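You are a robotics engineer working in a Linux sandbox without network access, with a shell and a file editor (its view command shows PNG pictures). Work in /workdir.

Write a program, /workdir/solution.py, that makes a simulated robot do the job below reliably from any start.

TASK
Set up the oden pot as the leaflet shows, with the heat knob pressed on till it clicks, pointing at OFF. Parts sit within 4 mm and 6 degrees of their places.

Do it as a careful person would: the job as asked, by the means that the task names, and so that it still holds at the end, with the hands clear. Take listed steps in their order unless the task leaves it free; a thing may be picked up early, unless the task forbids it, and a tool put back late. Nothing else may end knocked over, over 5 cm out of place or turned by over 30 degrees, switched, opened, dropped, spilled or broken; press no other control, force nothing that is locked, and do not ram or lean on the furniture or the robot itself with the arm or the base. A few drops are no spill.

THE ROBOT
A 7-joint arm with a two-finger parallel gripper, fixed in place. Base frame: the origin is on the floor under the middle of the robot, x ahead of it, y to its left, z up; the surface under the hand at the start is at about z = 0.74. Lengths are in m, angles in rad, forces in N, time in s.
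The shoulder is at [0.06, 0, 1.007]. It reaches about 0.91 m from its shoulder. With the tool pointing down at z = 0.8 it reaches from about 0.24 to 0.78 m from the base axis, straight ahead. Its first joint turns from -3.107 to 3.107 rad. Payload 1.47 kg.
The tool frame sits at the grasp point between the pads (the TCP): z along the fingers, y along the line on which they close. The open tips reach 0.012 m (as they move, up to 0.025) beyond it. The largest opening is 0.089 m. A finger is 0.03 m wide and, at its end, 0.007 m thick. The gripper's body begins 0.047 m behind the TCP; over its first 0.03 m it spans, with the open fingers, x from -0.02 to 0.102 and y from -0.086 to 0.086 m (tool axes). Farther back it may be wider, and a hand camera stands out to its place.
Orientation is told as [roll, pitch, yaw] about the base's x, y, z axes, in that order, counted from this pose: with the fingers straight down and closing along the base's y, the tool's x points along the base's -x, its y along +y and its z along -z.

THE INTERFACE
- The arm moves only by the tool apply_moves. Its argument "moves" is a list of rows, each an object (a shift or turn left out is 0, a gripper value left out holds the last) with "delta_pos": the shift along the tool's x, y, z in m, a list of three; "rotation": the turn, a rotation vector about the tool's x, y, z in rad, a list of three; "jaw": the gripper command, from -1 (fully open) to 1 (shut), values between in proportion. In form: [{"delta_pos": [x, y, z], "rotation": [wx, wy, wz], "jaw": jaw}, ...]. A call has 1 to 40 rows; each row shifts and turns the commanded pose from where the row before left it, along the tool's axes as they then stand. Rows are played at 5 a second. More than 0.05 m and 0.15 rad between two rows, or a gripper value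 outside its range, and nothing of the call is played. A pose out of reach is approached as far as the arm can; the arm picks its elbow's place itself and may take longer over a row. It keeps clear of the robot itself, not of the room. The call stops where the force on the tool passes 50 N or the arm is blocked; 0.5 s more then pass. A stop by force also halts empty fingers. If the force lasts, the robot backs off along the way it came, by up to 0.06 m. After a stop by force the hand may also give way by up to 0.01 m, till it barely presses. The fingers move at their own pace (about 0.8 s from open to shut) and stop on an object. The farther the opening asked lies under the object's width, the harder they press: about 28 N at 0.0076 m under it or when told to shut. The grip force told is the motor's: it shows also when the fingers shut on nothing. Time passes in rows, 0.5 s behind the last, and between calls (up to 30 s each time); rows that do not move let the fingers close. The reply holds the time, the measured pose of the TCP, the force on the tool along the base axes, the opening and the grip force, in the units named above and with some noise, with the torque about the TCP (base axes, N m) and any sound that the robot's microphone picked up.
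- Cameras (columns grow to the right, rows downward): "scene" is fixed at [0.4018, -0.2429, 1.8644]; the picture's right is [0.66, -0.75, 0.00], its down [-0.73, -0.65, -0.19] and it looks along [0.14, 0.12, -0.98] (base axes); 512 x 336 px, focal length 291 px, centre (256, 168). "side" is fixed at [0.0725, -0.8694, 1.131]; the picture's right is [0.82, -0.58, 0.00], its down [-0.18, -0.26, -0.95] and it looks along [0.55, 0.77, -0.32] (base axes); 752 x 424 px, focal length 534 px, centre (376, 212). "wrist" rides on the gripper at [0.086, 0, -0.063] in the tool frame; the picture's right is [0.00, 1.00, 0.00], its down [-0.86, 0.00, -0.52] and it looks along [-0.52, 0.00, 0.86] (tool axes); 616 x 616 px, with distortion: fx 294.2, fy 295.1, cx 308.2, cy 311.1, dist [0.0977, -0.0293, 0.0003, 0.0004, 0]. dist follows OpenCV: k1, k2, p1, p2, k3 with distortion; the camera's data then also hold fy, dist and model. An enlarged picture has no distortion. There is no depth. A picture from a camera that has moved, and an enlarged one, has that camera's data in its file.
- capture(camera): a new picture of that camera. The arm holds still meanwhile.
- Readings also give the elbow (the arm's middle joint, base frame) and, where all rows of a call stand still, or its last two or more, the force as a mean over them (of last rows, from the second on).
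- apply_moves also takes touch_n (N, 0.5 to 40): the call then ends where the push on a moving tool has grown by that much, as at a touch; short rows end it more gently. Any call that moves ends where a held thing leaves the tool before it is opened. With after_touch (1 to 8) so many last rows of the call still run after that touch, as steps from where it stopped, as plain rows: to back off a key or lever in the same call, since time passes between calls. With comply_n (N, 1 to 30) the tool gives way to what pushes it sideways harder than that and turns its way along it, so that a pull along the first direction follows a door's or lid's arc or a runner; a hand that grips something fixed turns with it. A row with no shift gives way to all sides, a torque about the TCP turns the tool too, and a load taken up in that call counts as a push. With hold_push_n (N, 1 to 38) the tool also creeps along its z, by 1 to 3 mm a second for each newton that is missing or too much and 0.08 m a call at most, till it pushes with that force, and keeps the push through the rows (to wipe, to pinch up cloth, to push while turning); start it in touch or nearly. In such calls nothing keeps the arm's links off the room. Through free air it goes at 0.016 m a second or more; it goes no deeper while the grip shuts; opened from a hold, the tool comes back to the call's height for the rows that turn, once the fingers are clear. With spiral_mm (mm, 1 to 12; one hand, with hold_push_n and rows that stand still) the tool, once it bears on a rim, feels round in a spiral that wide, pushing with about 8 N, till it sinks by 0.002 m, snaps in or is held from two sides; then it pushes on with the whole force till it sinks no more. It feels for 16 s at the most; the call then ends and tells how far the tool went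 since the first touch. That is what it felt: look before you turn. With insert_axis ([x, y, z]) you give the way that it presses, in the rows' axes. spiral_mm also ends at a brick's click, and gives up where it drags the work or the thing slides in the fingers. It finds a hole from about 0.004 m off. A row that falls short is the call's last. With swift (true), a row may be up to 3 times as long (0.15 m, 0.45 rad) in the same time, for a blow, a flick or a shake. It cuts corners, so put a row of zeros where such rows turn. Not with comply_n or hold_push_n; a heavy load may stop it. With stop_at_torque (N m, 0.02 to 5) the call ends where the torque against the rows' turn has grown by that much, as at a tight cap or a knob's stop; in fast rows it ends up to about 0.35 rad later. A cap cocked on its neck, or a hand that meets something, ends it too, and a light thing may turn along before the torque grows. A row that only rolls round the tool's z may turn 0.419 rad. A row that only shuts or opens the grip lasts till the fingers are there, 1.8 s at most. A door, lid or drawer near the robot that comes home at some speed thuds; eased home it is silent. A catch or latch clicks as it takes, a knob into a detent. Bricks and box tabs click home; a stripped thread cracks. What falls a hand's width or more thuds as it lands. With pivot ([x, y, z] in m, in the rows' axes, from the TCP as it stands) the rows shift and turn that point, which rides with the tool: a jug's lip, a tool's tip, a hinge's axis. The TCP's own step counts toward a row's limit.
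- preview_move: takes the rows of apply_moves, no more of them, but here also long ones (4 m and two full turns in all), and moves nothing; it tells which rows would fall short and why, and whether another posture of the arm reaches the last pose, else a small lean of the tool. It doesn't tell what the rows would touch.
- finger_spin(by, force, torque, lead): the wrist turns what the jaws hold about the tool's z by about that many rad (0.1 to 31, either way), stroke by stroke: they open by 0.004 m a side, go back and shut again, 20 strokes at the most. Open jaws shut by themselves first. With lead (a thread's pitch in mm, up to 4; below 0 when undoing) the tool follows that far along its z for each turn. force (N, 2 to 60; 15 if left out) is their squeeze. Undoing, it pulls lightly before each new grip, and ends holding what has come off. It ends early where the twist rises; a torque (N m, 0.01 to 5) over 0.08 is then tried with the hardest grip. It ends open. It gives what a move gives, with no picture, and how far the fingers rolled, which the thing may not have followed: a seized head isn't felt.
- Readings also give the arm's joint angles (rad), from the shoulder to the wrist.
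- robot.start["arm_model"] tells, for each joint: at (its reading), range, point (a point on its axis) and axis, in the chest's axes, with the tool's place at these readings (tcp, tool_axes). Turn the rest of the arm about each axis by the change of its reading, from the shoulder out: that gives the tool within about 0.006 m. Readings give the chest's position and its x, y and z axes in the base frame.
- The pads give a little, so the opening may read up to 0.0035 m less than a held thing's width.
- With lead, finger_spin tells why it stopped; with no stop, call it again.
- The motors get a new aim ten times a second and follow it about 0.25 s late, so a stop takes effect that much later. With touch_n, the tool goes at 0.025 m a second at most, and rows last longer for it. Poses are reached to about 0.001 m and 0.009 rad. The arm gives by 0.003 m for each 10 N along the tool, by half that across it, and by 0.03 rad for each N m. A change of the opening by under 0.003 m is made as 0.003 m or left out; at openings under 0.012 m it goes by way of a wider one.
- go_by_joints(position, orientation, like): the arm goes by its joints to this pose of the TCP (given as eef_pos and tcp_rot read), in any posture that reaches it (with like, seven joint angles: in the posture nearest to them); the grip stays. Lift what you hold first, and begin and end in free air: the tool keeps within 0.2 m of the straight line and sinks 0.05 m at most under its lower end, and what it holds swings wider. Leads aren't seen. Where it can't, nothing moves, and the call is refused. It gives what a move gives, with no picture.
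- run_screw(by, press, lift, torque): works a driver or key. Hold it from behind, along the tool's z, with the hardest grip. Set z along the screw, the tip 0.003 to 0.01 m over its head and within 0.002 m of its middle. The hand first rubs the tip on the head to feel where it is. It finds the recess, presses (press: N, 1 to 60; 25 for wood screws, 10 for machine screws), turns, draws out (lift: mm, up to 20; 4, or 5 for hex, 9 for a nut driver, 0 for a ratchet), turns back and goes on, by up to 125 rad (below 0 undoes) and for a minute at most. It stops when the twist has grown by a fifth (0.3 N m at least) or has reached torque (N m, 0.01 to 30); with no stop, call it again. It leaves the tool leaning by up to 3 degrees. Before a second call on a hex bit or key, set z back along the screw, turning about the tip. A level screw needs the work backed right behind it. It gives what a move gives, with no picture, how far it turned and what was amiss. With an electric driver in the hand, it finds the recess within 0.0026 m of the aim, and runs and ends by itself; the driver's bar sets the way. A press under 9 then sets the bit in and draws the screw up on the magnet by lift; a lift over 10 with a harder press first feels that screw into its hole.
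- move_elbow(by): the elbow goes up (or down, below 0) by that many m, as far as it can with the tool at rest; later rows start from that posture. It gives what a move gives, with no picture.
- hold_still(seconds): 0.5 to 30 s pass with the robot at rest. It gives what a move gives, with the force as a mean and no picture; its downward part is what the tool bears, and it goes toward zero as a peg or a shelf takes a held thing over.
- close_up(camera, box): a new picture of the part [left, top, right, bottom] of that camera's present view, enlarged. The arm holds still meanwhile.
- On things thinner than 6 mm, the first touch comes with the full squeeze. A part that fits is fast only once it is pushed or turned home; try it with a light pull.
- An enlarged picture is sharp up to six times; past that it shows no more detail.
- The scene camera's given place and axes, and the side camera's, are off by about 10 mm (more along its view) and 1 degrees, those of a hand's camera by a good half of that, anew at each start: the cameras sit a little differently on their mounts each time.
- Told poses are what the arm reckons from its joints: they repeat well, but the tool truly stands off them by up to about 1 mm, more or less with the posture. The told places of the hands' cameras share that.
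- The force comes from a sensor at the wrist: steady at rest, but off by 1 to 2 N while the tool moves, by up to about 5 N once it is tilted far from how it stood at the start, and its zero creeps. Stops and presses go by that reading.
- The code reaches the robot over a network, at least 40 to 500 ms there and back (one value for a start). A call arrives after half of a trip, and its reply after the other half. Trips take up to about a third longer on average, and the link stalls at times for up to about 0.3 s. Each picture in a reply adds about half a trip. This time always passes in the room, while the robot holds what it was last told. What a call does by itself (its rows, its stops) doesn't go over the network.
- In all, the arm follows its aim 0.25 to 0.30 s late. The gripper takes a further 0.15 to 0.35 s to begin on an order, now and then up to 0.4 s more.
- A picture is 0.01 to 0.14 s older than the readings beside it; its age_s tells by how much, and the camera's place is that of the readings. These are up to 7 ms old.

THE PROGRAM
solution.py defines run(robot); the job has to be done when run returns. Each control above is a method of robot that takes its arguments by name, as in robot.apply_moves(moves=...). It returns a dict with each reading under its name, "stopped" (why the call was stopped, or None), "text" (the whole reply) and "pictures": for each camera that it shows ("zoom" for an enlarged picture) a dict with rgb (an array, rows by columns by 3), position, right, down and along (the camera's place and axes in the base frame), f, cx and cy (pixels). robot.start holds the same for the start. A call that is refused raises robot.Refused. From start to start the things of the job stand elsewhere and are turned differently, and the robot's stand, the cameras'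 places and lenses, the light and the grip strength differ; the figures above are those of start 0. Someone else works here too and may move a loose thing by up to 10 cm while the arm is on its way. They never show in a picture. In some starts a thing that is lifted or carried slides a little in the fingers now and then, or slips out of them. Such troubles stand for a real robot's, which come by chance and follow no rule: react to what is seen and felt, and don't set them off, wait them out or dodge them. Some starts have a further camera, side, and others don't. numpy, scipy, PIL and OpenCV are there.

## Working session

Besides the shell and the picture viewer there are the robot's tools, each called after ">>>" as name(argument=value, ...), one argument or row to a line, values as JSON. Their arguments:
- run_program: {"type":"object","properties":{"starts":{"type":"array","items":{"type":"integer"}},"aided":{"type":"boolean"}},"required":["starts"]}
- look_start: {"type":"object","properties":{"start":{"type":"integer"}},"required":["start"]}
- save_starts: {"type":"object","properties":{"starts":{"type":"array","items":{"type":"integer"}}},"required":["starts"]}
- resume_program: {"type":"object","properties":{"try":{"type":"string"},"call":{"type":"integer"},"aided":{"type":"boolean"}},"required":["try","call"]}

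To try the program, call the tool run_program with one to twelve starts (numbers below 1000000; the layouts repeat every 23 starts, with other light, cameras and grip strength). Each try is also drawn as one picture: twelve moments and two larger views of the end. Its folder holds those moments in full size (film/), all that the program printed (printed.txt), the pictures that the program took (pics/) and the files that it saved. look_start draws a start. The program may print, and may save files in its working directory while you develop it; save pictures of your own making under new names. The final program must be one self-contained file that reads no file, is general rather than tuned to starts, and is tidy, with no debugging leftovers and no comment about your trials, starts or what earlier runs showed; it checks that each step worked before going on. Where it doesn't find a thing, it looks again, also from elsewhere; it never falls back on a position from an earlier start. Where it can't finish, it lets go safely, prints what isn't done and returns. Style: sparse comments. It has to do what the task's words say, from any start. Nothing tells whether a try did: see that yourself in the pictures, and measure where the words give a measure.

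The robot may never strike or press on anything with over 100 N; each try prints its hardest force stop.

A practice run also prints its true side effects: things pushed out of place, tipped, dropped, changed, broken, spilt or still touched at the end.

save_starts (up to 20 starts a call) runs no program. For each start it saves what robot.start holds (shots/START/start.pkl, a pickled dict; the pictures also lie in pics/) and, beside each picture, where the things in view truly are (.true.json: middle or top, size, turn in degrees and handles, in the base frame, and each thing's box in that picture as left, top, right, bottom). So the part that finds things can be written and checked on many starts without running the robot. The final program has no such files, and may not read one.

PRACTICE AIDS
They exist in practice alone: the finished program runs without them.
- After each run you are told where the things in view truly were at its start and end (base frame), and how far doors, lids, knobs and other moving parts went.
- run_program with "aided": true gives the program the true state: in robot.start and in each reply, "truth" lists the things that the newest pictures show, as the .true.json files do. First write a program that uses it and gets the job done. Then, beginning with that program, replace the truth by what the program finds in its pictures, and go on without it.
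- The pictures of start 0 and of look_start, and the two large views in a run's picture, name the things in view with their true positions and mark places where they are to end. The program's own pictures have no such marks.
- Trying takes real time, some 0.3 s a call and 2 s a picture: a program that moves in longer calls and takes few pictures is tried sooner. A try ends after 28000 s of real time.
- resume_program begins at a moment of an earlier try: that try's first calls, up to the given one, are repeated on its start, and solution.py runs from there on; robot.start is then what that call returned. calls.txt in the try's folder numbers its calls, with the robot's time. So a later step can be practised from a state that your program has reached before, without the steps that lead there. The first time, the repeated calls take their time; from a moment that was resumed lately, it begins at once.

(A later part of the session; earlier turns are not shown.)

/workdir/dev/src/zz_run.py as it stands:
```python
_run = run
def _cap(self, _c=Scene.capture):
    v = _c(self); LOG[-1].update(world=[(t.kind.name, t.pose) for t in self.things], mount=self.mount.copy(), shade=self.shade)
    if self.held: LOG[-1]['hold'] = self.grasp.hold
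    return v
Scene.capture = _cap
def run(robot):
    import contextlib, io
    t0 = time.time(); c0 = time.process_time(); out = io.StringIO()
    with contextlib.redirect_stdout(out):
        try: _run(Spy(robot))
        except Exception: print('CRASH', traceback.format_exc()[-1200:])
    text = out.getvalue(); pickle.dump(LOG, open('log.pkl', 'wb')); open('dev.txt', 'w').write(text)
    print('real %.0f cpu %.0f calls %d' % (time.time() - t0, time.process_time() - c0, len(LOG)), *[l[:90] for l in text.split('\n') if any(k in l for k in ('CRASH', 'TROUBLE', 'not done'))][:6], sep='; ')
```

```bash
cd /workdir/dev; cat build.sh; wc -l src/*.py; cat src/a_geom.py src/b_kinds.py
```

```text
cd /workdir/dev/src && cat [a-g]_*.py z_aid.py $1 zz_run.py > /workdir/solution.py && python -c "import ast;ast.parse(open('/workdir/solution.py').read())" && python -m pyflakes /workdir/solution.py 2>/dev/null | head
  205 src/a_geom.py
  115 src/b_kinds.py
  141 src/c_arm.py
  127 src/d_view.py
  105 src/e_plan.py
  176 src/f_find.py
  486 src/g_job.py
   38 src/y_truth.py
   46 src/z_aid.py
   14 src/zz_run.py
 1453 total
"""Sets up the oden pot in the leaflet's order, measuring everything with the hand camera."""
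from collections import namedtuple
from itertools import product

import cv2
import numpy as np
from scipy.optimize import least_squares
from scipy.spatial import ConvexHull
from scipy.spatial.transform import Rotation

MM = 1e-3
PI = np.pi
TABLE = 0.74
SHOULDER = np.array([0.06, 0.0])
DOWN = np.diag([1.0, -1.0, -1.0])


class Trouble(Exception):
    """A step did not work out."""


# ---------------------------------------------------------------- geometry

def turn(vector):
    return cv2.Rodrigues(np.array(vector, float))[0]


def about_z(angle):
    return turn([0, 0, angle])


def rotvec(R):
    return Rotation.from_matrix(R[:3, :3]).as_rotvec()


def frame(position=(0, 0, 0), R=np.eye(3)):
    T = np.eye(4)
    T[:3, :3], T[:3, 3] = R, position
    return T


def upright(x, y, z, yaw=0.0):
    return frame((x, y, z), about_z(yaw))


def inverse(T):
    return frame(-T[:3, :3].T @ T[:3, 3], T[:3, :3].T)


def apply(T, points):
    return np.asarray(points) @ T[:3, :3].T + T[:3, 3]


def shifted(T, x=0.0, y=0.0, z=0.0):
    return frame((x, y, z)) @ T


def yaw_of(T):
    return np.arctan2(T[1, 0] - T[0, 1], T[0, 0] + T[1, 1])


def tilt_of(T):
    return np.arccos(np.clip(T[2, 2], -1, 1))


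def wrap(angle, period=2 * PI):
    return (angle + period / 2) % period - period / 2


def unit(vectors):
    return vectors / (np.linalg.norm(vectors, axis=-1, keepdims=True) + 1e-12)


def to_polar(T):
    """Radius, azimuth, height, lean (two values) and heading of a tool pose, seen from the shoulder."""
    x, y = T[:2, 3] - SHOULDER
    azimuth = np.arctan2(y, x)
    R = about_z(-azimuth) @ T[:3, :3]
    lean = unit(np.cross([0, 0, -1.0], R[:, 2])) * np.arccos(np.clip(-R[2, 2], -1, 1))
    flat = turn(-lean) @ R
    return np.array([np.hypot(x, y), azimuth, T[2, 3], lean[0], lean[1], np.arctan2(flat[1, 0], flat[0, 0])])


def from_polar(state):
    radius, azimuth, height, lean_x, lean_y, heading = state
    x, y = SHOULDER + radius * np.array([np.cos(azimuth), np.sin(azimuth)])
    return frame((x, y, height), about_z(azimuth) @ turn([lean_x, lean_y, 0]) @ about_z(heading) @ DOWN)


def oblong(x0, x1, y0, y1, z):
    return np.array([[x0, y0, z], [x1, y0, z], [x1, y1, z], [x0, y1, z]]) * MM


def ring(radius, z, x=0.0, y=0.0, count=16):
    a = (np.arange(count) + 0.5) * 2 * PI / count
    return np.c_[x + radius * np.cos(a), y + radius * np.sin(a), np.full(count, z)] * MM


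def along(a, b, spacing):
    return np.linspace(a, b, int(np.linalg.norm(b - a) / spacing) + 2)


class Solid:
    """A convex body between two outlines."""

    def __init__(self, first, second):
        self.first, self.second = first, second
        self.corners = np.vstack([first, second])
        self.planes = np.unique(ConvexHull(self.corners).equations.round(6), axis=0)

    def skin(self, spacing):
        """Points on its sides and ends."""
        rims = []
        for outline in (self.first, self.second):
            centre = outline.mean(0)
            for share in np.linspace(0, 1, int(np.abs(outline - centre).max() / spacing) + 2)[1:-1]:
                rims.append(centre + share * (outline - centre))
        for share in np.linspace(0, 1, int(np.abs(self.second - self.first).max() / spacing) + 2):
            rims.append(self.first + share * (self.second - self.first))
        return np.vstack([along(a, b, spacing)[1:] for rim in rims for a, b in zip(rim, np.roll(rim, 1, 0))])

    def hides(self, eye, points, margin):
        """Which points are behind it, seen from the eye; a margin above zero swells it."""
        normals, offsets = self.planes[:, :3], self.planes[:, 3] - margin
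        here, there = points @ normals.T + offsets, normals @ eye + offsets
        cross = here / np.where(here == there, 1e-12, here - there)
        enter = np.where(here > 0, np.where(there > 0, 2, cross), 0).max(1)
        leave = np.where((here <= 0) & (there > 0), cross, 1).min(1)
        return enter < leave

    def distances(self, eye, rays):
        """How far along each ray it lies; infinite where the ray misses it."""
        planes = self.planes.astype(np.float32)
        rates = planes[:, :3] @ rays.T
        cross = -(planes[:, :3] @ eye + planes[:, 3])[:, None] / np.where(rates == 0, 1e-9, rates)
        enter, leave = np.where(rates < 0, cross, 0).max(0), np.where(rates >= 0, cross, np.inf).min(0)
        return np.where(enter < leave, enter, np.inf)


def box(x0, x1, y0, y1, z0, z1):
    return Solid(oblong(x0, x1, y0, y1, z0), oblong(x0, x1, y0, y1, z1))


def drum(r0, r1, z0, z1, x=0.0, y=0.0):
    return Solid(ring(r0, z0, x, y), ring(r1, z1, x, y))


def tray(x, y, wall, floor, top):
    return [box(-x, x, -y, y, 0, floor), box(-x, x, -y, wall - y, 0, top), box(-x, x, y - wall, y, 0, top),
            box(-x, wall - x, -y, y, 0, top), box(x - wall, x, -y, y, 0, top)]


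# An edge point is a row: place, direction, the normals of its two faces, and 1 if it only shows as a contour.

UP = np.array([0, 0, 1.0])


def stroke(a, b, first, second, spacing=5.0, contour=0):
    a, b = np.array(a, float), np.array(b, float)
    count = max(2, int(np.linalg.norm(b - a) / spacing))
    points = a + (b - a) * np.linspace(0, 1, count + 2)[1:-1, None]
    return np.c_[points * MM, np.tile(np.r_[unit(b - a), first, second, contour], (count, 1))]


def outline(corners, normal, spacing=5.0):
    return np.vstack([stroke(a, b, normal, normal, spacing) for a, b in zip(corners, np.roll(corners, -1, 0))])


def brim(x0, x1, y0, y1, z, up=1, out=1, spacing=5.0):
    """The four edges between a level face and the walls that face out or in."""
    corners = oblong(x0, x1, y0, y1, z) / MM
    return np.vstack([stroke(a, b, up * UP, out * unit(np.cross(b - a, UP)), spacing)
                      for a, b in zip(corners, np.roll(corners, -1, 0))])


def posts(x, y, z0, z1, spacing=5.0):
    return np.vstack([stroke((i * x, j * y, z0), (i * x, j * y, z1), (i, 0, 0), (0, j, 0), spacing)
                      for i, j in product((1, -1), repeat=2)])


def circle(radius, z, first=(0, 1), second=(0, 1), x=0.0, y=0.0, count=36):
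    """The faces' normals are given as outward and upward parts."""
    out = ring(1 / MM, 0, count=count)
    return np.c_[ring(radius, z, x, y, count), np.cross(UP, out), first[0] * out + first[1] * UP,
                 second[0] * out + second[1] * UP, np.zeros(count)]


def flank(r0, r1, z0, z1, spacing=5.0):
    out = ring(1 / MM, 0, count=32)
    normals = np.roll(out, 1, 0) + out + 2 * (r0 - r1) / (z1 - z0) * UP
    return np.vstack([stroke(r0 * o + z0 * UP, r1 * o + z1 * UP, a, b, spacing, 1)
                      for o, a, b in zip(out, normals, np.roll(normals, -1, 0))])


def dots(places, z):
    """Points that show from all sides."""
    return np.array([[x * MM, y * MM, z * MM, 1, 0, 0, *UP, *-UP, 0] for x, y in places])


def facing(edges, eyes):
    """Which edge points are turned to each eye."""
    first, second = [eyes @ n.T > (n * edges[:, :3]).sum(1) for n in (edges[:, 6:9], edges[:, 9:12])]
    return np.where(edges[:, 12] > 0, first != second, first | second)


# ---------------------------------------------------------------- the things (mm, from the middle of their foot)

# across: the closing line's angle, None on round things; floor: lowest height for the fingertips;
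# slack: how far the closing line may be off, so that the thing turns into line; rough: only for fetching.
Grip = namedtuple('Grip', 'x y across floor width opening slack rough', defaults=(0.0, False))


# Bounds on warmth, greenness and brightness, counted from the table's colour.
COLOURS = {'table': ((-1, -1, -9), (0.1, 1, 9)), 'grey': ((0.22, -0.04, -9), (0.52, 0.04, 9)),
           'white': ((0.22, -0.04, 0.15), (0.52, 0.04, 9)), 'dark': ((0.2, -0.04, -9), (0.5, 0.06, -0.15)),
           'wood': ((0.58, 0.025, -9), (1.2, 0.16, 9)), 'brown': ((0.55, -0.2, -9), (1.3, -0.02, 0.3)),
           'cool': ((-1, -1, -9), (0.5, 1, 9)), 'warm': ((0.35, -0.03, -9), (1.2, 0.16, 9)),
           'copper': ((1.0, -1, -9), (9, 0.02, -0.1)), 'yellow': ((0.4, 0.05, -9), (1.5, 1, 9))}


class Kind:
    def __init__(self, name, solids, edges, paint, period, grips=(), rolls=(0.0,), details=()):
        self.name, self.solids, self.period, self.grips, self.rolls = name, solids, period, grips, rolls
        self.edges = np.vstack([*edges, *details])
        self.sketch = np.random.default_rng(0).permutation(np.vstack(edges))[:200]
        self.paint = np.vstack([np.zeros((0, 13))] + list(paint.values()))
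        self.tints = np.array([list(COLOURS).index(colour) for colour, spots in paint.items() for _ in spots], int)
        self.skin = np.vstack([solid.skin(0.012) for solid in solids])
        self.height = self.skin[:, 2].max()
        self.radius = np.linalg.norm(self.skin[:, :2], axis=1).max()


def divider(name, half, slots, mouth, spots):
    """The slots run from the middle height to the edge at the height of the mouth."""
    edges, holes = [posts(half, 1.5, 0, 56), brim(-half, half, -1.5, 1.5, 56 - mouth, up=np.sign(28 - mouth))], []
    for left, right in zip([-half] + [x + 4.3 for x in slots], [x - 4.3 for x in slots] + [half]):
        edges.append(brim(left, right, -1.5, 1.5, mouth, up=np.sign(mouth - 28)))
    for side, x, end in product((1, -1), slots, (1, -1)):
        edges.append(stroke((x + 2.2 * end, 1.5 * side, 28), (x + 2.2 * end, 1.5 * side, 5 + 0.82 * mouth), (0, side, 0), (0, side, 0), 3))
    for side, column, z in product((1, -1), range(-8, 9), (32.1, 43.4)):
        x = 12.05 * column
        if abs(x) < half - 8 and min(abs(x - slot) for slot in slots) > 6:
            holes += [np.r_[(x + 2 * i) * MM, 1.5 * side * MM, (z + 2 * j) * MM, j, 0, i, 0, side, 0, 0, side, 0, 0]
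                      for i, j in ((1, 0), (-1, 0), (0, 1), (0, -1))]
    return Kind(name, [box(-half, half, -1.5, 1.5, 0, 56)], edges, {}, PI, [Grip(x, 0, PI / 2, 30, 3, 18) for x in spots],
                rolls=(0.0, 0.035, -0.035, 0.07, -0.07), details=holes)


def lid(name, period, pierced):
    grips = [Grip(x, 0, PI / 2, 17, 12, 35) for x in (0, 15, -15)]
    grips += [Grip(x, 0, PI / 2, 17, 12, 70, 0.9, True) for x in (0, 25, -25)]
    edges = [brim(-55, 55, -83, 83, 14), brim(-55, 55, -83, 83, 5.3, up=-1), brim(-45.5, 45.5, -5.5, 5.5, 35.5)]
    board, middle = dots(product((-49, 20, 49), (-76, -40, 0, 40, 76)), 12), dots(ring(9 / MM, 0, -16.3 / MM, 39.3 / MM, 5)[:, :2], 10)
    if pierced:
        edges.append(circle(27, 14, x=-16.3, y=39.3, count=60))
    paint = {'wood': board, 'cool': middle} if pierced else {'wood': np.vstack([board, middle, middle * np.r_[-1, -1, np.ones(11)]])}
    return Kind(name, [box(-55, 55, -83, 83, 5.3, 14), box(-46, 46, -6, 6, 14, 36), box(-45, 45, -70, 70, 0, 5.3)],
                edges, paint, period, grips)


HEATER = Kind('oden heater',
              [box(-156, 156, -95, 95, 0, 24), box(-156, 156, -95, -83, 0, 70), box(-156, 156, 83, 95, 0, 70),
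               box(-156, -144, -95, 95, 0, 70), box(82, 156, -95, 95, 0, 70), drum(3, 3, 70, 82, 119, -45),
               drum(25, 25, 70, 80, 119, 42)],
              [outline(oblong(84.2, 154.2, -80, -10, 70.3) / MM, UP, 3), circle(66, 24.7, x=-31, count=80), circle(19.8, 24.7, x=-31),
               brim(-155, 155, -94.4, 94.4, 70, spacing=8), circle(25, 80, x=119, y=42)],
              {'brown': dots([*product((-150, -75, 0, 75, 150), (-89, 89)), (-150, -30), (-150, 30), (95, 3), (145, 3)], 70),
               'white': dots(product((100, 138), (-64, -45, -26)), 70), 'grey': circle(42, 24.7, x=-31, count=8)}, 2 * PI)
STAND = Kind('divider stand', [box(-65, 65, -50, 50, 0, 24)],
             [brim(-65, 65, -50, 50, 24), brim(-65, 65, -50, 50, 0, up=-1), posts(65, 50, 0, 24)],
             {'wood': dots(product((-56, -20, 20, 56), (-44, -18, 18, 44)), 22)}, PI)
LEAFLET = Kind('leaflet', [Solid(oblong(0, 193, -210, 210, 0), oblong(136, 142, -210, 210, 265))],
               [outline([(138, 210, 265), (0, 210, 1), (0, -210, 1), (138, -210, 265)], (-0.87, 0, 0.5), 10)],
               {'white': outline([(135, 204, 260), (3, 204, 6), (3, -204, 6), (135, -204, 260)], (-0.87, 0, 0.5), 40)}, 2 * PI)
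KNOB = Kind('heat knob', [drum(17, 15.6, 0, 19.2)],
            [circle(15.6, 19.2, (1, 0.3)), circle(17, 0, (1, 0), (0, -1)), flank(17, 17, 0, 11, 3),
             outline([(4.25, 13.2, 20), (4.25, -4, 20), (0, -16.8, 20), (-4.25, -4, 20), (-4.25, 13.2, 20)], UP, 1.5)],
            {'dark': dots(product((-10, 10), (-6, 0, 6)), 15), 'white': dots([(0, -4), (0, 2), (0, 8)], 20)},
            2 * PI, [Grip(0, 0, None, 4, 34, 55)])
PAN = Kind('inner pan', tray(110, 80, 2.8, 3.5, 70),
           [brim(-110, 110, -80, 80, 70), brim(-107.2, 107.2, -77.2, 77.2, 70, out=-1), posts(110, 80, 0, 70, 8),
            brim(-110, 110, -80, 80, 0, up=-1, spacing=12), brim(-107.2, 107.2, -77.2, 77.2, 3.5, up=0, out=-1, spacing=12)],
           {'grey': dots(product((-100, -35, 35, 100), (-70, 0, 70)), 66)}, PI, [Grip(0, y, PI / 2, 48, 3, 25) for y in (78.6, -78.6)])
LONG = divider('long divider', 106, (-36.2, 36.2), 56, (0, 20, -20, 45, -45))
SHORT = divider('short divider', 76, (0,), 0, (28, -28, 42, -42))
SLOTS = ((LONG, 36), (SHORT, 0), (SHORT, -36))
RACK = Kind('loaded stand', STAND.solids + [box(-kind.radius / MM, kind.radius / MM, y - 1.5, y + 1.5, 10, 66) for kind, y in SLOTS],
            [brim(-kind.radius / MM, kind.radius / MM, y - 1.5, y + 1.5, 66) for kind, y in SLOTS] + [STAND.edges[::2]],
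            {'warm': dots(product((-45, 0, 45), (-44, -18, 18)), 24)}, 2 * PI)
BASKET = Kind('tofu basket', tray(28, 28, 2, 3, 33) + [box(-25.3, 25.3, -2, 2, 0, 57)],
              [brim(-28, 28, -28, 28, 33, spacing=3), brim(-25.3, 25.3, -2, 2, 57, spacing=3), brim(-27, 27, -27, 27, 0, up=-1),
               posts(27, 27, 0, 32), posts(25.3, 2, 35, 57)], {'copper': dots(product((-20, 0, 20), repeat=2), 25)}, PI,
              [Grip(0, 0, PI / 2, 36, 4, 22), Grip(0, 0, PI / 2, 36, 4, 45, 0.6, True),
               Grip(0, 0, 0, 8, 56, 84, 0.3, True), Grip(0, 0, PI / 2, 8, 56, 84, 0.3, True)])
PIERCED = lid('pierced lid', 2 * PI, True)
PLAIN = lid('plain lid', PI, False)
WARMER = Kind('sake warmer', [drum(24.7, 24.7, 0, 125)],
              [circle(24.5, 125, (1, 0)), circle(21.5, 125), circle(24.9, 118, (1, 0), (1, 0)), circle(24.9, 100, (1, 0), (1, 0)),
               circle(24.5, 0, (1, 0), (0, -1)), flank(24.5, 24.5, 0, 125, 8)],
              {'yellow': circle(24.9, 109, (1, 0), (1, 0), count=16), 'dark': circle(12, 125, count=6)}, 0, [Grip(0, 0, None, 101, 49, 68)])
MUSTARD = Kind('mustard pot', [drum(19, 23.2, 0, 14), drum(23.2, 23.2, 14, 40), drum(21, 18, 40, 46), drum(5, 6, 46, 55)],
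               [circle(6, 55, (1, 0), count=16), circle(18.1, 45.9, (1, 1)), circle(20.7, 42.3, (1, 1), (1, 1)),
                circle(23.2, 40, (1, 0), (1, 1)), circle(19, 0, (1, 0), (0, -1)), flank(23.2, 23.2, 16, 40)],
               {'yellow': circle(23.2, 26, (1, 0), (1, 0), count=16), 'brown': circle(12, 46, count=8)}, 0,
               [Grip(0, 0, None, 15, 46, 66)])


FENCE = Kind('room beside the table', [box(0, 300, -600, 600, 0, 500)], [posts(1, 1, 0, 1)], {}, PI)


class Thing:
    """pose is None while it is not known; last is where it was then seen or lost."""

    def __init__(self, kind, pose=None):
        self.kind, self.pose, self.last, self.placed = kind, pose, None, False

    def lose(self):
        self.pose, self.last, self.placed = None, self.last if self.pose is None else self.pose, False
```

```bash
cd /workdir/dev; cat src/c_arm.py src/d_view.py
```

```text
# ---------------------------------------------------------------- the arm

def tip_reach(width):
    """How far the fingertips stand beyond the TCP at an opening."""
    return np.interp(width / MM, [0, 12, 34, 50, 70, 89], [24.7, 25.3, 24.8, 23.1, 18.9, 12.5]) * MM


def finger_solids(width):
    half, tip = width / MM / 2, tip_reach(width) / MM
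    levels = [(7, tip), (12, tip - 33), (42, -47)]
    rims = [oblong(-15, 15, half, half + thick, z) for thick, z in levels]
    return [Solid(a * [1, side, 1], b * [1, side, 1]) for side in (1, -1) for a, b in zip(rims, rims[1:])]


PALM = np.vstack([solid.skin(0.015) for solid in (box(-25, 25, -86, 86, -85, -47), box(0, 104, -30, 30, -95, -45),
                                                  drum(48, 48, -270, -85))])
BALL = unit(np.array([p for p in product(np.linspace(-1, 1, 7), repeat=3) if max(map(abs, p)) == 1 and p[2] <= 0]))


class Arm:
    def __init__(self, robot):
        self.robot = robot
        start, model = robot.start, robot.start['arm_model']
        chest = frame(start['chest position'], np.array(start['chest axes']).T)
        self.zero, self.limits = np.array(model['at']), np.array(model['range'])
        self.pivots, self.axes = apply(chest, model['point']), unit(np.array(model['axis']) @ chest[:3, :3].T)
        self.tool = chest @ frame(model['tcp'], Rotation.from_matrix(np.array(model['tool_axes']).T).as_matrix())
        self.read(start)
        self.aim = self.pose

    def forward(self, joints):
        R, shift, pivots, axes = np.eye(3), np.zeros(3), [], []
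        for pivot, axis, angle in zip(self.pivots, self.axes, joints - self.zero):
            pivots.append(R @ pivot + shift)
            axes.append(R @ axis)
            R = R @ turn(axis * angle)
            shift = pivots[-1] - R @ pivot
        return frame(shift, R) @ self.tool, np.array(pivots), np.array(axes)

    def solve(self, T):
        """Joint angles for a pose with the elbow up, or None where it is too near the arm's limits."""
        _, azimuth, _, _, _, heading = to_polar(T)
        joints = np.array([azimuth, 0.3, 0, 1.4, 0, 1.3, -heading])
        for _ in range(25):
            now, pivots, axes = self.forward(joints)
            error = np.r_[T[:3, 3] - now[:3, 3], cv2.Rodrigues(T[:3, :3] @ now[:3, :3].T)[0].ravel()]
            if np.abs(error).max() < 1e-4:
                inside = np.all(joints > self.limits[:, 0] + 0.1) and np.all(joints < self.limits[:, 1] - 0.1)
                return joints if inside and joints[3] > 0.66 and joints[5] > 0.12 and abs(joints[6]) < 2.7 else None
            jacobian = np.vstack([np.cross(axes, now[:3, 3] - pivots).T, axes.T])
            jacobian[:, 2] = 0
            step = jacobian.T @ np.linalg.solve(jacobian @ jacobian.T + 1e-5 * np.eye(6), error)
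            joints += step * min(1, 0.4 / np.abs(step).max())
            joints[3] = max(joints[3], 0.5)
        return None

    def within_reach(self, T):
        """The pose, leaned outward as far as it takes to reach it."""
        state = to_polar(T)
        for lean in np.arange(0, 1.0, 0.04):
            leaned = from_polar(state - [0, 0, 0, 0, lean, 0])
            if self.solve(leaned) is not None:
                return leaned
        raise Trouble('a pose is out of reach')

    def link_points(self, joints):
        pivots = self.forward(joints)[1]
        wrist, elbow = pivots[5], pivots[3]
        return np.vstack([wrist + 0.075 * BALL] + [wrist + s * (elbow - wrist) + 0.06 * BALL for s in (0.25, 0.5)])

    def read(self, reply):
        R = Rotation.from_euler('xyz', reply['tcp_rot']).as_matrix() @ np.diag([-1.0, 1, -1])
        self.reply, self.pose, self.width = reply, frame(reply['eef_pos'], R), reply['width']
        return reply

    def jump(self, T):
        """Goes to a pose by the joints, which also sets the posture right."""
        joints = self.solve(T)
        angles = Rotation.from_matrix(T[:3, :3] @ np.diag([-1.0, 1, -1])).as_euler('xyz')
        try:
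            reply = self.robot.go_by_joints(position=T[:3, 3].tolist(), orientation=angles.tolist(),
                                            like=None if joints is None else joints.tolist())
        except self.robot.Refused:
            return False
        self.read(reply)
        self.aim = self.pose if reply['stopped'] else T
        return not reply['stopped']

    def play(self, poses, **options):
        """Runs through the poses, a row each; tells why it was stopped, if it was."""
        for first in range(0, len(poses), 40):
            batch = [self.aim] + list(poses[first:first + 40])
            steps = [inverse(a) @ b for a, b in zip(batch, batch[1:])]
            rows = [{'delta_pos': step[:3, 3].tolist(), 'rotation': rotvec(step).tolist()} for step in steps]
            stopped = self.read(self.robot.apply_moves(moves=rows, **options))['stopped']
            self.aim = batch[-1]
            if stopped:
                kept = np.linalg.norm(rotvec(inverse(self.aim) @ self.pose)) < 0.012
                self.aim = frame(self.pose[:3, 3], (self.aim if kept else self.pose)[:3, :3])
                return stopped
        return None

    def line(self, T, pace=0.02, **options):
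        shift, twist = T[:3, 3] - self.aim[:3, 3], rotvec(inverse(self.aim) @ T)
        count = int(max(np.linalg.norm(shift) / pace, np.linalg.norm(twist) / 0.07)) + 1
        shares = np.arange(1, count + 1) / count
        return self.play([frame(self.aim[:3, 3] + s * shift, self.aim[:3, :3] @ turn(s * twist)) for s in shares], **options)

    def settle(self, T):
        """Goes to a nearby pose and takes out any drift between the aim and the measured pose."""
        for _ in range(3):
            stopped = self.line(T)
            error = inverse(T) @ self.pose
            if stopped or (np.linalg.norm(error[:3, 3]) < 0.001 and np.linalg.norm(rotvec(error)) < 0.01):
                return stopped
            self.aim = self.pose
        return None

    def set_opening(self, width):
        self.read(self.robot.apply_moves(moves=[{'jaw': float(np.clip(1 - width / 0.0445, -1, 1))}, {}]))
        return self.width

    def feel(self):
        reply = self.read(self.robot.hold_still(seconds=0.5))
        return np.array(reply['mean force']), np.array(reply['ft_torque'])


def spread(states, pace):
    """Rows through polar waypoints, easing off at each one."""
    poses = []
    for a, b in zip(states, states[1:]):
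        change = b - a
        length = max(np.linalg.norm(change[:3] * [1, max(a[0], b[0]), 1]) / pace,
                     (abs(change[1] + change[5]) + np.linalg.norm(change[3:5]) + 0.5 * abs(change[1])) / (2.8 * pace))
        if length > 0.01:
            weights = np.ones(int(length) + 2)
            weights[[0, -1]] = 0.5
            poses += [from_polar(a + share * change) for share in np.cumsum(weights) / weights.sum()]
    return poses


# ---------------------------------------------------------------- pictures

CAMERA = frame((0.0862, 0, -0.0637), np.array([[0, 1, 0], [-0.8556, 0, -0.5177], [-0.5177, 0, 0.8556]]).T)
BINS = 8


def nudge(step):
    return frame(step[:3], turn(step[3:]))


class View:
    """A picture of the hand camera. The mount correction is shared by all views and changes in place."""

    def __init__(self, picture, mount, tool, width):
        self.mount, self.tool, self.width = mount, tool, width
        axes = np.array([picture['right'], picture['down'], picture['along']]).T
        self.told = frame(picture['position'], Rotation.from_matrix(axes).as_matrix())
        self.lens = np.array([[picture['f'], 0, picture['cx'] - 0.5],
                              [0, picture.get('fy', picture['f']), picture['cy'] - 0.5], [0, 0, 1]])
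        self.rgb = np.ascontiguousarray(picture['rgb'])
        if picture.get('dist') is not None:
            bent, self.lens = self.lens, self.lens @ np.diag([1.06, 1.06, 1])
            maps = cv2.initUndistortRectifyMap(bent, np.array(picture['dist'], float), None, self.lens,
                                               self.rgb.shape[1::-1], cv2.CV_32FC1)
            self.rgb = cv2.remap(self.rgb, *maps, cv2.INTER_CUBIC, borderMode=cv2.BORDER_REPLICATE)
        self.size = np.array(self.rgb.shape[1::-1])
        self.image = cv2.GaussianBlur(np.sqrt(self.rgb.astype(np.float32) + 8), (0, 0), 0.8)
        self.cached = None

    def clues(self, table):
        self.cached = self.cached or Clues(self, table)
        return self.cached

    def camera(self):
        return self.told @ nudge(self.mount)

    def matrix(self):
        return self.lens @ inverse(self.camera())[:3]

    def project(self, points):
        matrix = self.matrix()
        pixels = points @ matrix[:, :3].T + matrix[:, 3]
        return pixels[..., :2] / np.maximum(pixels[..., 2:], 0.01)

    def shown(self, kind, pose, others):
        """The edge points of a thing that nothing hides in this picture."""
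        eye = self.camera()[:3, 3]
        edges = kind.edges[facing(kind.edges, apply(inverse(pose), eye))]
        pixels = self.project(apply(pose, edges[:, :3]))
        edges = edges[((pixels > 6) & (pixels < self.size - 6)).all(1)]
        covers = [(pose, kind.solids, -0.001), (self.tool, finger_solids(self.width), 0.001)]
        for place, solids, margin in covers + [(other.pose, other.kind.solids, 0.0005) for other in others]:
            there, points = apply(inverse(place), eye), apply(inverse(place) @ pose, edges[:, :3])
            edges = edges[~np.any([solid.hides(there, points, margin) for solid in solids], axis=0)]
        return edges

    def trace(self, edges, pose, span):
        """Seeks each edge across its course. Gives the planes of sight through the finds, and their contrast."""
        points = apply(pose, edges[:, :3])
        pixels = self.project(points)
        course = unit(self.project(points + 1e-4 * edges[:, 3:6] @ pose[:3, :3].T) - pixels)
        across = course[:, ::-1] * [1, -1]
        reach = np.clip(span * self.lens[0, 0] / apply(inverse(self.camera()), points)[:, 2], 1.5, 24)[:, None]
        steps = np.arange(-np.ceil(reach.max()) - 2, np.ceil(reach.max()) + 2.1, 0.5)
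        grid = (pixels[:, None, None] + steps[:, None, None] * across[:, None, None]
                + np.arange(-2, 3)[:, None] * course[:, None, None]).astype(np.float32).reshape(len(points), -1, 2)
        profile = cv2.remap(self.image, grid[..., 0], grid[..., 1], cv2.INTER_LINEAR, borderMode=cv2.BORDER_REPLICATE)
        profile = profile.reshape(len(points), -1, 5, 3).mean(2)
        slope = np.linalg.norm(profile[:, 2:] - profile[:, :-2], axis=2)
        left, middle, right, steps = slope[:, :-2], slope[:, 1:-1], slope[:, 2:], steps[2:-2]
        merit = ((middle >= left) & (middle > right)) * middle / (middle + 1) * np.exp(-(steps / reach) ** 2) * (abs(steps) <= reach)
        best = np.arange(len(points)), merit.argmax(1)
        offset = steps[best[1]] + 0.25 * (left - right)[best] / np.minimum((left - 2 * middle + right)[best], -1e-6)
        lines = np.c_[across, -(across * pixels).sum(1) - offset]
        return unit(lines @ self.lens), middle[best] * (merit[best] > 0)


Sight = namedtuple('Sight', 'view points planes contrast')


def sights_of(kind, pose, views, others, span):
    shown = [(view, view.shown(kind, pose, others)) for view in views]
    return [Sight(view, edges[:, :3], *view.trace(edges, pose, span)) for view, edges in shown if len(edges) > 5]


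def misses(sight, pose):
    """How far the model's points lie from the edges found, and how far they may."""
    local = apply(inverse(sight.view.camera()) @ pose, sight.points)
    return (local * sight.planes).sum(1), 0.0002 + 0.5 * local[:, 2] / sight.view.lens[0, 0], local


def adjust(pose, sights, prior, freedom, span, mount_freedom=None):
    """Moves a pose onto the edges found. freedom is a frame and the six spreads of the prior in it."""
    axes, spreads = freedom
    for _ in range(5):
        away = inverse(axes) @ pose @ inverse(prior) @ axes
        weights = 1 / np.r_[spreads, np.full(6, 1e-9) if mount_freedom is None else mount_freedom] ** 2
        normal = np.diag(weights)
        pull = -weights * np.r_[away[:3, 3], rotvec(away), sights[0].view.mount * (mount_freedom is not None)]
        for sight in sights:
            miss, noise, local = misses(sight, pose)
            to_axes = inverse(axes) @ sight.view.camera()
            planes = sight.planes @ to_axes[:3, :3].T
            slopes = np.c_[planes, np.cross(apply(to_axes, local), planes), -sight.planes, np.cross(sight.planes, local)]
            trust = np.clip(sight.contrast / 0.5 - 0.3, 0, 1) / (1 + (miss / (0.6 * noise + 0.2 * span)) ** 2) ** 2
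            trust *= min(1, 40 / len(miss)) / noise ** 2
            normal += slopes.T @ (trust[:, None] * slopes)
            pull -= slopes.T @ (trust * miss)
        step = np.linalg.solve(normal, pull)
        pose = axes @ nudge(step[:6]) @ inverse(axes) @ pose
        if mount_freedom is not None:
            sights[0].view.mount += step[6:]
    return pose


def fit(kind, pose, views, others, freedom, prior=None, spans=(0.003, 0.002, 0.0012, 0.0008), mount_freedom=None):
    """The pose that best matches the edges, and the share of the visible edges that it explains."""
    prior = pose if prior is None else prior
    for span in spans:
        sights = sights_of(kind, pose, views, others, span)
        if not sights:
            return pose, 0.0
        pose = adjust(pose, sights, prior, freedom, span, mount_freedom)
    hits = [(abs(miss) < 1.5 * noise) & (sight.contrast > 0.3) for sight in sights for miss, noise, _ in [misses(sight, pose)]]
    return pose, np.concatenate(hits).sum() / (sum(map(len, hits)) + 10)
```

```bash
cd /workdir/dev; cat src/e_plan.py src/f_find.py
```

```text
# ---------------------------------------------------------------- planning

class Relief:
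    """The height of everything on the table, swollen by a margin."""
    CELL, ORIGIN, SHAPE = 0.002, np.array([-0.3, -1.0]), (1000, 750)

    def __init__(self, things, margin, floor=TABLE):
        self.heights = np.full(self.SHAPE, floor, np.float32)
        for pose, solid in [(thing.pose, solid) for thing in things for solid in thing.kind.solids]:
            corners, mask = apply(pose, solid.corners), np.zeros(self.SHAPE, np.uint8)
            cv2.fillConvexPoly(mask, cv2.convexHull(np.round((corners[:, :2] - self.ORIGIN) / self.CELL).astype(np.int32)), 1)
            left, top, width, height = cv2.boundingRect(mask)
            window = np.s_[top:top + height, left:left + width]
            y, x = np.mgrid[window] * self.CELL + self.ORIGIN[::-1, None, None]
            roof = np.full(x.shape, corners[:, 2].max())
            for a, b, c, d in solid.planes @ inverse(pose):
                if c > 0.3:
                    roof = np.minimum(roof, -(a * x + b * y + d) / c)
            self.heights[window] = np.maximum(self.heights[window], roof * mask[window])
        size = 2 * int(round(margin / self.CELL)) + 1
        self.heights = cv2.dilate(self.heights, cv2.getStructuringElement(cv2.MORPH_ELLIPSE, (size, size)))

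    def gap(self, points):
        """The least height of the points over what lies under them."""
        cells = np.clip(np.round((points[:, :2] - self.ORIGIN) / self.CELL).astype(int), 0, np.array(self.SHAPE[::-1]) - 1)
        return (points[:, 2] - self.heights[cells[:, 1], cells[:, 0]]).min()


Grasp = namedtuple('Grasp', 'cost grip tool hold')  # hold: the thing's pose in the tool's frame


def grasp_in(grip, heading, tilt, roll):
    """The tool's pose in the thing's frame; a tilt raises the camera's side."""
    R = about_z(heading) @ turn([roll, 0, 0]) @ turn([0, -tilt, 0]) @ DOWN
    corner = np.array([grip.x, grip.y, grip.floor]) * MM - about_z(heading)[:, 0] * 0.015 * np.cos(tilt) ** 2
    corner += about_z(heading)[:, 1] * 0.012 * roll
    return frame(corner + R @ [0.015, 0, -tip_reach(grip.width * MM)], R)


def grasps(thing, rough):
    """Ways to take a thing, the most natural first."""
    kind, found = thing.kind, []
    level = upright(*thing.pose[:3, 3], yaw_of(thing.pose))
    outward = to_polar(level @ frame(R=DOWN))[1] - yaw_of(level)
    tilts = np.arange(0, 1.05, 0.1) if rough else np.arange(0, 0.45, 0.1)
    for grip in kind.grips:
        if grip.rough and not rough:
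            continue
        round_one = grip.across is None
        headings = outward + np.arange(24) * PI / 12 if round_one else grip.across + np.array([PI, -PI]) / 2
        skews = np.linspace(-grip.slack, grip.slack, 7) if grip.slack else [0.0]
        for heading, tilt, roll, skew in product(headings, tilts, kind.rolls, skews):
            swing = abs(wrap(heading + skew - outward))
            if swing > 2.7 or (tilt > 0 and swing > 1.6):
                continue
            pivot = frame(np.array([grip.x, grip.y, 0]) * MM)
            tool = level @ pivot @ frame(R=about_z(skew)) @ inverse(pivot) @ grasp_in(grip, heading, tilt, roll)
            cost = 2 * tilt + 6 * abs(roll) + abs(skew) + abs(grip.x) / 60 + 0.03 * swing ** 3 + 0.5 * grip.rough
            found.append(Grasp(cost, grip, tool, inverse(grasp_in(grip, heading, tilt, 0.0))))
    return sorted(found, key=lambda grasp: grasp.cost)


class Planner:
    """Checks hand poses against the things round one thing."""

    def __init__(self, arm, others):
        self.arm, self.fingers = arm, {}
        self.tight, self.roomy = Relief(others, 0.002), Relief(others, 0.01)

    def strain(self, tool, grip):
        """What it costs to have the hand at a pose, opening and closing; None where it cannot be there."""
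        if grip not in self.fingers:
            self.fingers[grip] = np.vstack([solid.skin(0.005) for width in (grip.width, grip.opening)
                                            for solid in finger_solids(width * MM)])
        fingers = apply(tool, self.fingers[grip])
        if self.tight.gap(fingers) < 0.001 or self.roomy.gap(apply(tool, PALM)) < 0.005:
            return None
        joints = self.arm.solve(tool)
        if joints is None or self.arm.solve(shifted(tool, z=0.015)) is None:
            return None
        if self.roomy.gap(self.arm.link_points(joints)) < 0.005:
            return None
        return 0.03 * abs(joints[6]) ** 3 + 0.3 * (self.roomy.gap(fingers) < 0.001)

    def transfer(self, thing, places, rough=False, limit=np.inf):
        """The best grasp and the place among those given that it can bring the thing to."""
        best = (limit, None, None)
        for grasp in grasps(thing, rough):
            if grasp.cost >= best[0]:
                break
            pick = self.strain(grasp.tool, grasp.grip)
            if pick is None:
                continue
            for place in places(grasp):
                put = self.strain(place @ inverse(grasp.hold), grasp.grip)
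                if put is not None and grasp.cost + pick + put < best[0]:
                    best = (grasp.cost + pick + put, grasp, place)
        return best[1:]


def variants(kind, pose):
    """The poses that count as the same for a thing of this kind."""
    return [pose @ frame(R=about_z(a)) for a in np.arange(0, 2 * PI - 0.01, kind.period or PI / 6)]




# ---------------------------------------------------------------- searching

def shades(view):
    """Warmth, greenness and brightness of each pixel."""
    red, green, blue = np.log(view.image ** 2 + 4).transpose(2, 0, 1)
    return np.dstack([red - blue, green - (red + blue) / 2, (red + green + blue) / 3])


def table_shade(views):
    """The table is the bluest thing in sight."""
    pixels = np.vstack([shades(view)[:400:4, ::4].reshape(-1, 3) for view in views])
    return np.median(pixels[pixels[:, 0] < np.percentile(pixels[:, 0], 15) + 0.07], axis=0)


class Clues:
    """The colours and edges in a picture that the known things do not explain."""
    COARSE = 4

    def __init__(self, view, table):
        self.view = view
        shade = shades(view)
        bare = abs(shade[..., 0] - table[0]) < 0.07
        shade -= np.float32([*table[:2], np.median(shade[..., 2][bare]) if bare.mean() > 0.02 else table[2]])
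        outside = [(np.maximum(np.float32(low) - shade, shade - np.float32(high)) / np.float32([0.1, 0.03, 0.25])).max(2)
                   for low, high in COLOURS.values()]
        self.all_colours = 1 - 2 * np.dstack(outside).clip(0, 1)
        dx, dy = [cv2.Sobel(view.image, cv2.CV_32F, *order) * 12.5 for order in ((1, 0), (0, 1))]
        self.all_edges = cv2.Canny(dx.astype(np.int16), dy.astype(np.int16), 16, 32, L2gradient=True) > 0
        self.course = (np.arctan2(2 * (dx * dy).sum(2), (dx * dx - dy * dy).sum(2)) / 2 + PI / 2) * BINS / PI

    def besides(self, others):
        """Sets aside what these things and the hand hide or explain."""
        view, step = self.view, self.COARSE
        columns, rows = np.meshgrid(*[np.arange(step / 2, size + step / 2, step) for size in view.size])
        rays = (np.c_[columns.ravel(), rows.ravel(), np.ones(rows.size)] @ np.linalg.inv(view.lens).T).astype(np.float32)
        self.colours, edges = self.all_colours.copy(), self.all_edges.astype(np.uint8)
        self.depth = np.where(rows > 0.92 * view.size[1], 0, np.inf)
        for thing in [None] + list(others):
            pose, solids = (thing.pose, thing.kind.solids) if thing else (view.tool, finger_solids(view.width))
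            camera = (inverse(pose) @ view.camera()).astype(np.float32)
            depth = np.min([solid.distances(camera[:3, 3], rays @ camera[:3, :3].T) for solid in solids], axis=0)
            depth = cv2.erode(depth.reshape(rows.shape), np.ones((1, 1) if thing else (5, 5)))
            self.depth = np.minimum(self.depth, depth)
            if thing and np.isfinite(depth).any():
                covered = np.isfinite(depth).repeat(step, 0).repeat(step, 1)[:view.size[1], :view.size[0]]
                for tint in set(thing.kind.tints):
                    self.colours[covered, tint] = np.minimum(self.colours[covered, tint], 0)
                shown = view.shown(thing.kind, pose, [other for other in others if other is not thing])
                ends = view.project(apply(pose, shown[:, None, :3] + np.array([[-0.003], [0.003]]) * shown[:, None, 3:6]))
                cv2.polylines(edges, list(ends.round().astype(np.int32)), False, 0, 3)
        near = [(edges > 0) & (abs(wrap(self.course - k - 0.5, BINS)) < 1.0) for k in range(BINS)]
        self.gaps = np.dstack([cv2.distanceTransform((~mask).astype(np.uint8), cv2.DIST_L2, 3) for mask in near])
        return self

    def locate(self, rows, poses):
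        """Pixel, depth and visibility of model points, for many poses at once."""
        matrices = (self.view.matrix() @ poses).astype(np.float32)
        x, y, depth = (matrices[:, :, :3] @ rows[:, :3].T.astype(np.float32) + matrices[:, :, 3:]).transpose(1, 0, 2)
        depth = np.maximum(depth, 0.01)
        x, y, (width, height) = x / depth, y / depth, self.view.size
        column, row = (x + 0.5).clip(0, width - 1).astype(int), (y + 0.5).clip(0, height - 1).astype(int)
        eyes = np.einsum('nji,nj->ni', poses[:, :3, :3], self.view.camera()[:3, 3] - poses[:, :3, 3])
        seen = (x > 2) & (x < width - 3) & (y > 2) & (y < height - 3) & facing(rows, eyes)
        return matrices, x, y, column, row, depth, seen & (depth < self.depth[row // self.COARSE, column // self.COARSE] + 0.004)

    def bare(self, spots):
        """Which of these points show the table."""
        *_, column, row, _, seen = self.locate(np.c_[spots, np.tile(dots([(0, 0)], 0)[0, 3:], (len(spots), 1))], np.eye(4)[None])
        return (seen & (self.colours[row, column, 0] > 0.5))[0]

    def colour_score(self, kind, poses):
        if not len(kind.paint):
            return np.zeros(len(poses))
        *_, column, row, _, seen = self.locate(kind.paint, poses)
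        votes = self.colours[row, column, kind.tints] * seen
        means = np.array([votes[:, group].sum(1) / (0.7 * seen[:, group].sum(1) + 0.3 * group.sum())
                          for tint in set(kind.tints) for group in [kind.tints == tint]])
        return (means.mean(0) + means.min(0)) / 2

    def edge_score(self, kind, poses, slack):
        matrices, x, y, column, row, depth, seen = self.locate(kind.sketch, poses)
        dx, dy, dz = (matrices[:, :, :3] @ kind.sketch[:, 3:6].T.astype(np.float32)).transpose(1, 0, 2)
        course = np.floor(np.arctan2(dy - y * dz, dx - x * dz) * (BINS / PI)).astype(int) % BINS
        hits = np.exp(-(self.gaps[row, column, course] / (1.2 + slack * self.view.lens[0, 0] / depth)) ** 2)
        return ((hits - 0.35) * seen).sum(1) / (0.65 * (0.7 * seen.sum(1) + 0.15 * len(kind.sketch)))


def score(kind, poses, clues, slack=None):
    """How well poses agree with the pictures: by colour, and by edges too if these are given some slack."""
    parts = np.array_split(poses, len(poses) // 2000 + 1)
    return sum(np.concatenate([0.5 * clue.colour_score(kind, part) + (0 if slack is None else clue.edge_score(kind, part, slack))
                               for part in parts]) for clue in clues)


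def uprights(kind, spots, yaws=None):
    """Poses on the spots, turned every way."""
    if yaws is None:
        yaws = np.arange(0, kind.period or 0.01, min(0.3, 0.016 / kind.radius))
    poses = np.tile([upright(0, 0, 0, yaw) for yaw in yaws], (len(spots), 1, 1))
    poses[:, :3, 3] = np.repeat(spots, len(yaws), axis=0)
    return poses


def leaders(kind, poses, scores, count):
    """The best poses that differ from each other."""
    order = np.argsort(-scores)[:40 * count]
    marks = np.einsum('nij,mj->nmi', poses[order, :3], [[kind.radius / 2, 0, 0, 1], [0, 0, kind.height, 1]]).reshape(-1, 6)
    free, kept = np.ones(len(order), bool), []
    while free.any() and len(kept) < count:
        kept.append(free.argmax())
        free &= np.linalg.norm(marks - marks[kept[-1]], axis=1) > 0.012
    return poses[order[kept]]


def search(kind, poses, clues, pivot, loose, step, count):
    """Sifts rough poses and shakes the best ones into place. loose marks how they may move about the pivot."""
    random = np.random.default_rng(len(poses))
    if len(kind.paint) and len(poses) > 20000:
        poses = poses[np.argsort(-score(kind, poses, clues))[:20000]]
    poses = leaders(kind, poses, score(kind, poses, clues, step), count)
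    sizes = np.abs(apply(inverse(pivot), kind.skin)).max(0)
    sway = loose * np.r_[1, 1, 1, 1 / np.maximum(sizes[[[1, 2], [0, 2], [0, 1]]].max(1), 0.025)]
    for slack in np.geomspace(step, 0.001, 8):
        shakes = random.normal(size=(len(poses), 60, 6)) * random.uniform(0.2, 1, (len(poses), 60, 1)) * slack * sway
        shakes[:, 0] = 0
        tries = (poses @ pivot)[:, None] @ nudges(shakes) @ inverse(pivot)
        scores = score(kind, tries.reshape(-1, 4, 4), clues, slack).reshape(-1, 60)
        poses = tries[np.arange(len(poses)), scores.argmax(1)]
    return leaders(kind, poses, scores.max(1), 4)


def nudges(steps):
    moves = np.tile(np.eye(4), steps.shape[:-1] + (1, 1))
    moves[..., :3, :3] = Rotation.from_rotvec(steps[..., 3:].reshape(-1, 3)).as_matrix().reshape(moves[..., :3, :3].shape)
    moves[..., :3, 3] = steps[..., :3]
    return moves


Match = namedtuple('Match', 'score quality pose')
LEVEL = np.array([0.02, 0.02, 1e-5, 1e-5, 1e-5, 0.3])
SLOTTED = np.array([0.02, 0.004, 0.0005, 0.07, 0.002, 0.02])
FREE = np.array([0.02, 0.02, 0.02, 0.3, 0.3, 0.3])


def match(kind, poses, views, others, table, spreads=LEVEL, pivot=np.eye(4), step=0.008, count=24):
    """The best pose for a thing in the views, beginning from rough ones."""
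    clues = [view.clues(table).besides(others) for view in views]
    matches = []
    for pose in search(kind, poses, clues, pivot, spreads > np.repeat([0.001, 0.015], 3), step, count):
        pose, quality = fit(kind, pose, views, others, (pose @ pivot, spreads))
        matches.append(Match(score(kind, pose[None], clues, 0.0007)[0], quality, pose))
    return max(matches, key=lambda found: found.score)


def scatter(kind, pose, reach, step=0.006):
    """Poses on a level grid round a pose, turned every way."""
    offsets = np.arange(-reach, reach + 1e-6, step)
    spots = pose[:3, 3] + [[x, y, 0] for x in offsets for y in offsets]
    return uprights(kind, spots, None if kind.period else [0.0]) @ frame(R=about_z(yaw_of(pose)))


def fit_mount(pose, wide, enlarged, table):
    """Corrects the camera's mount until all views agree about the heater. Gives the heater's match."""
    sights, spreads = [], np.r_[[0.007] * 3, [0.012] * 3]
    for view in wide:
        found = match(HEATER, scatter(HEATER, pose, 0.024, 0.012), [view], [], table, FREE * [1, 1, 1, 0.04, 0.04, 1], count=6)
        if found.quality > 0.5:
            sights += sights_of(HEATER, found.pose, [view], [], 0.001)
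    if len(sights) < 3:
        return Match(0, 0, pose)
    for span in (0.1, 0.03, 0.01, 0.003):
        pose = adjust(pose, sights, pose, (pose, LEVEL), span, spreads)
    pose, quality = fit(HEATER, pose, enlarged, [], (pose, LEVEL), spans=(0.003, 0.002, 0.001, 0.001), mount_freedom=spreads)
    return Match(len(sights), quality, pose)
```

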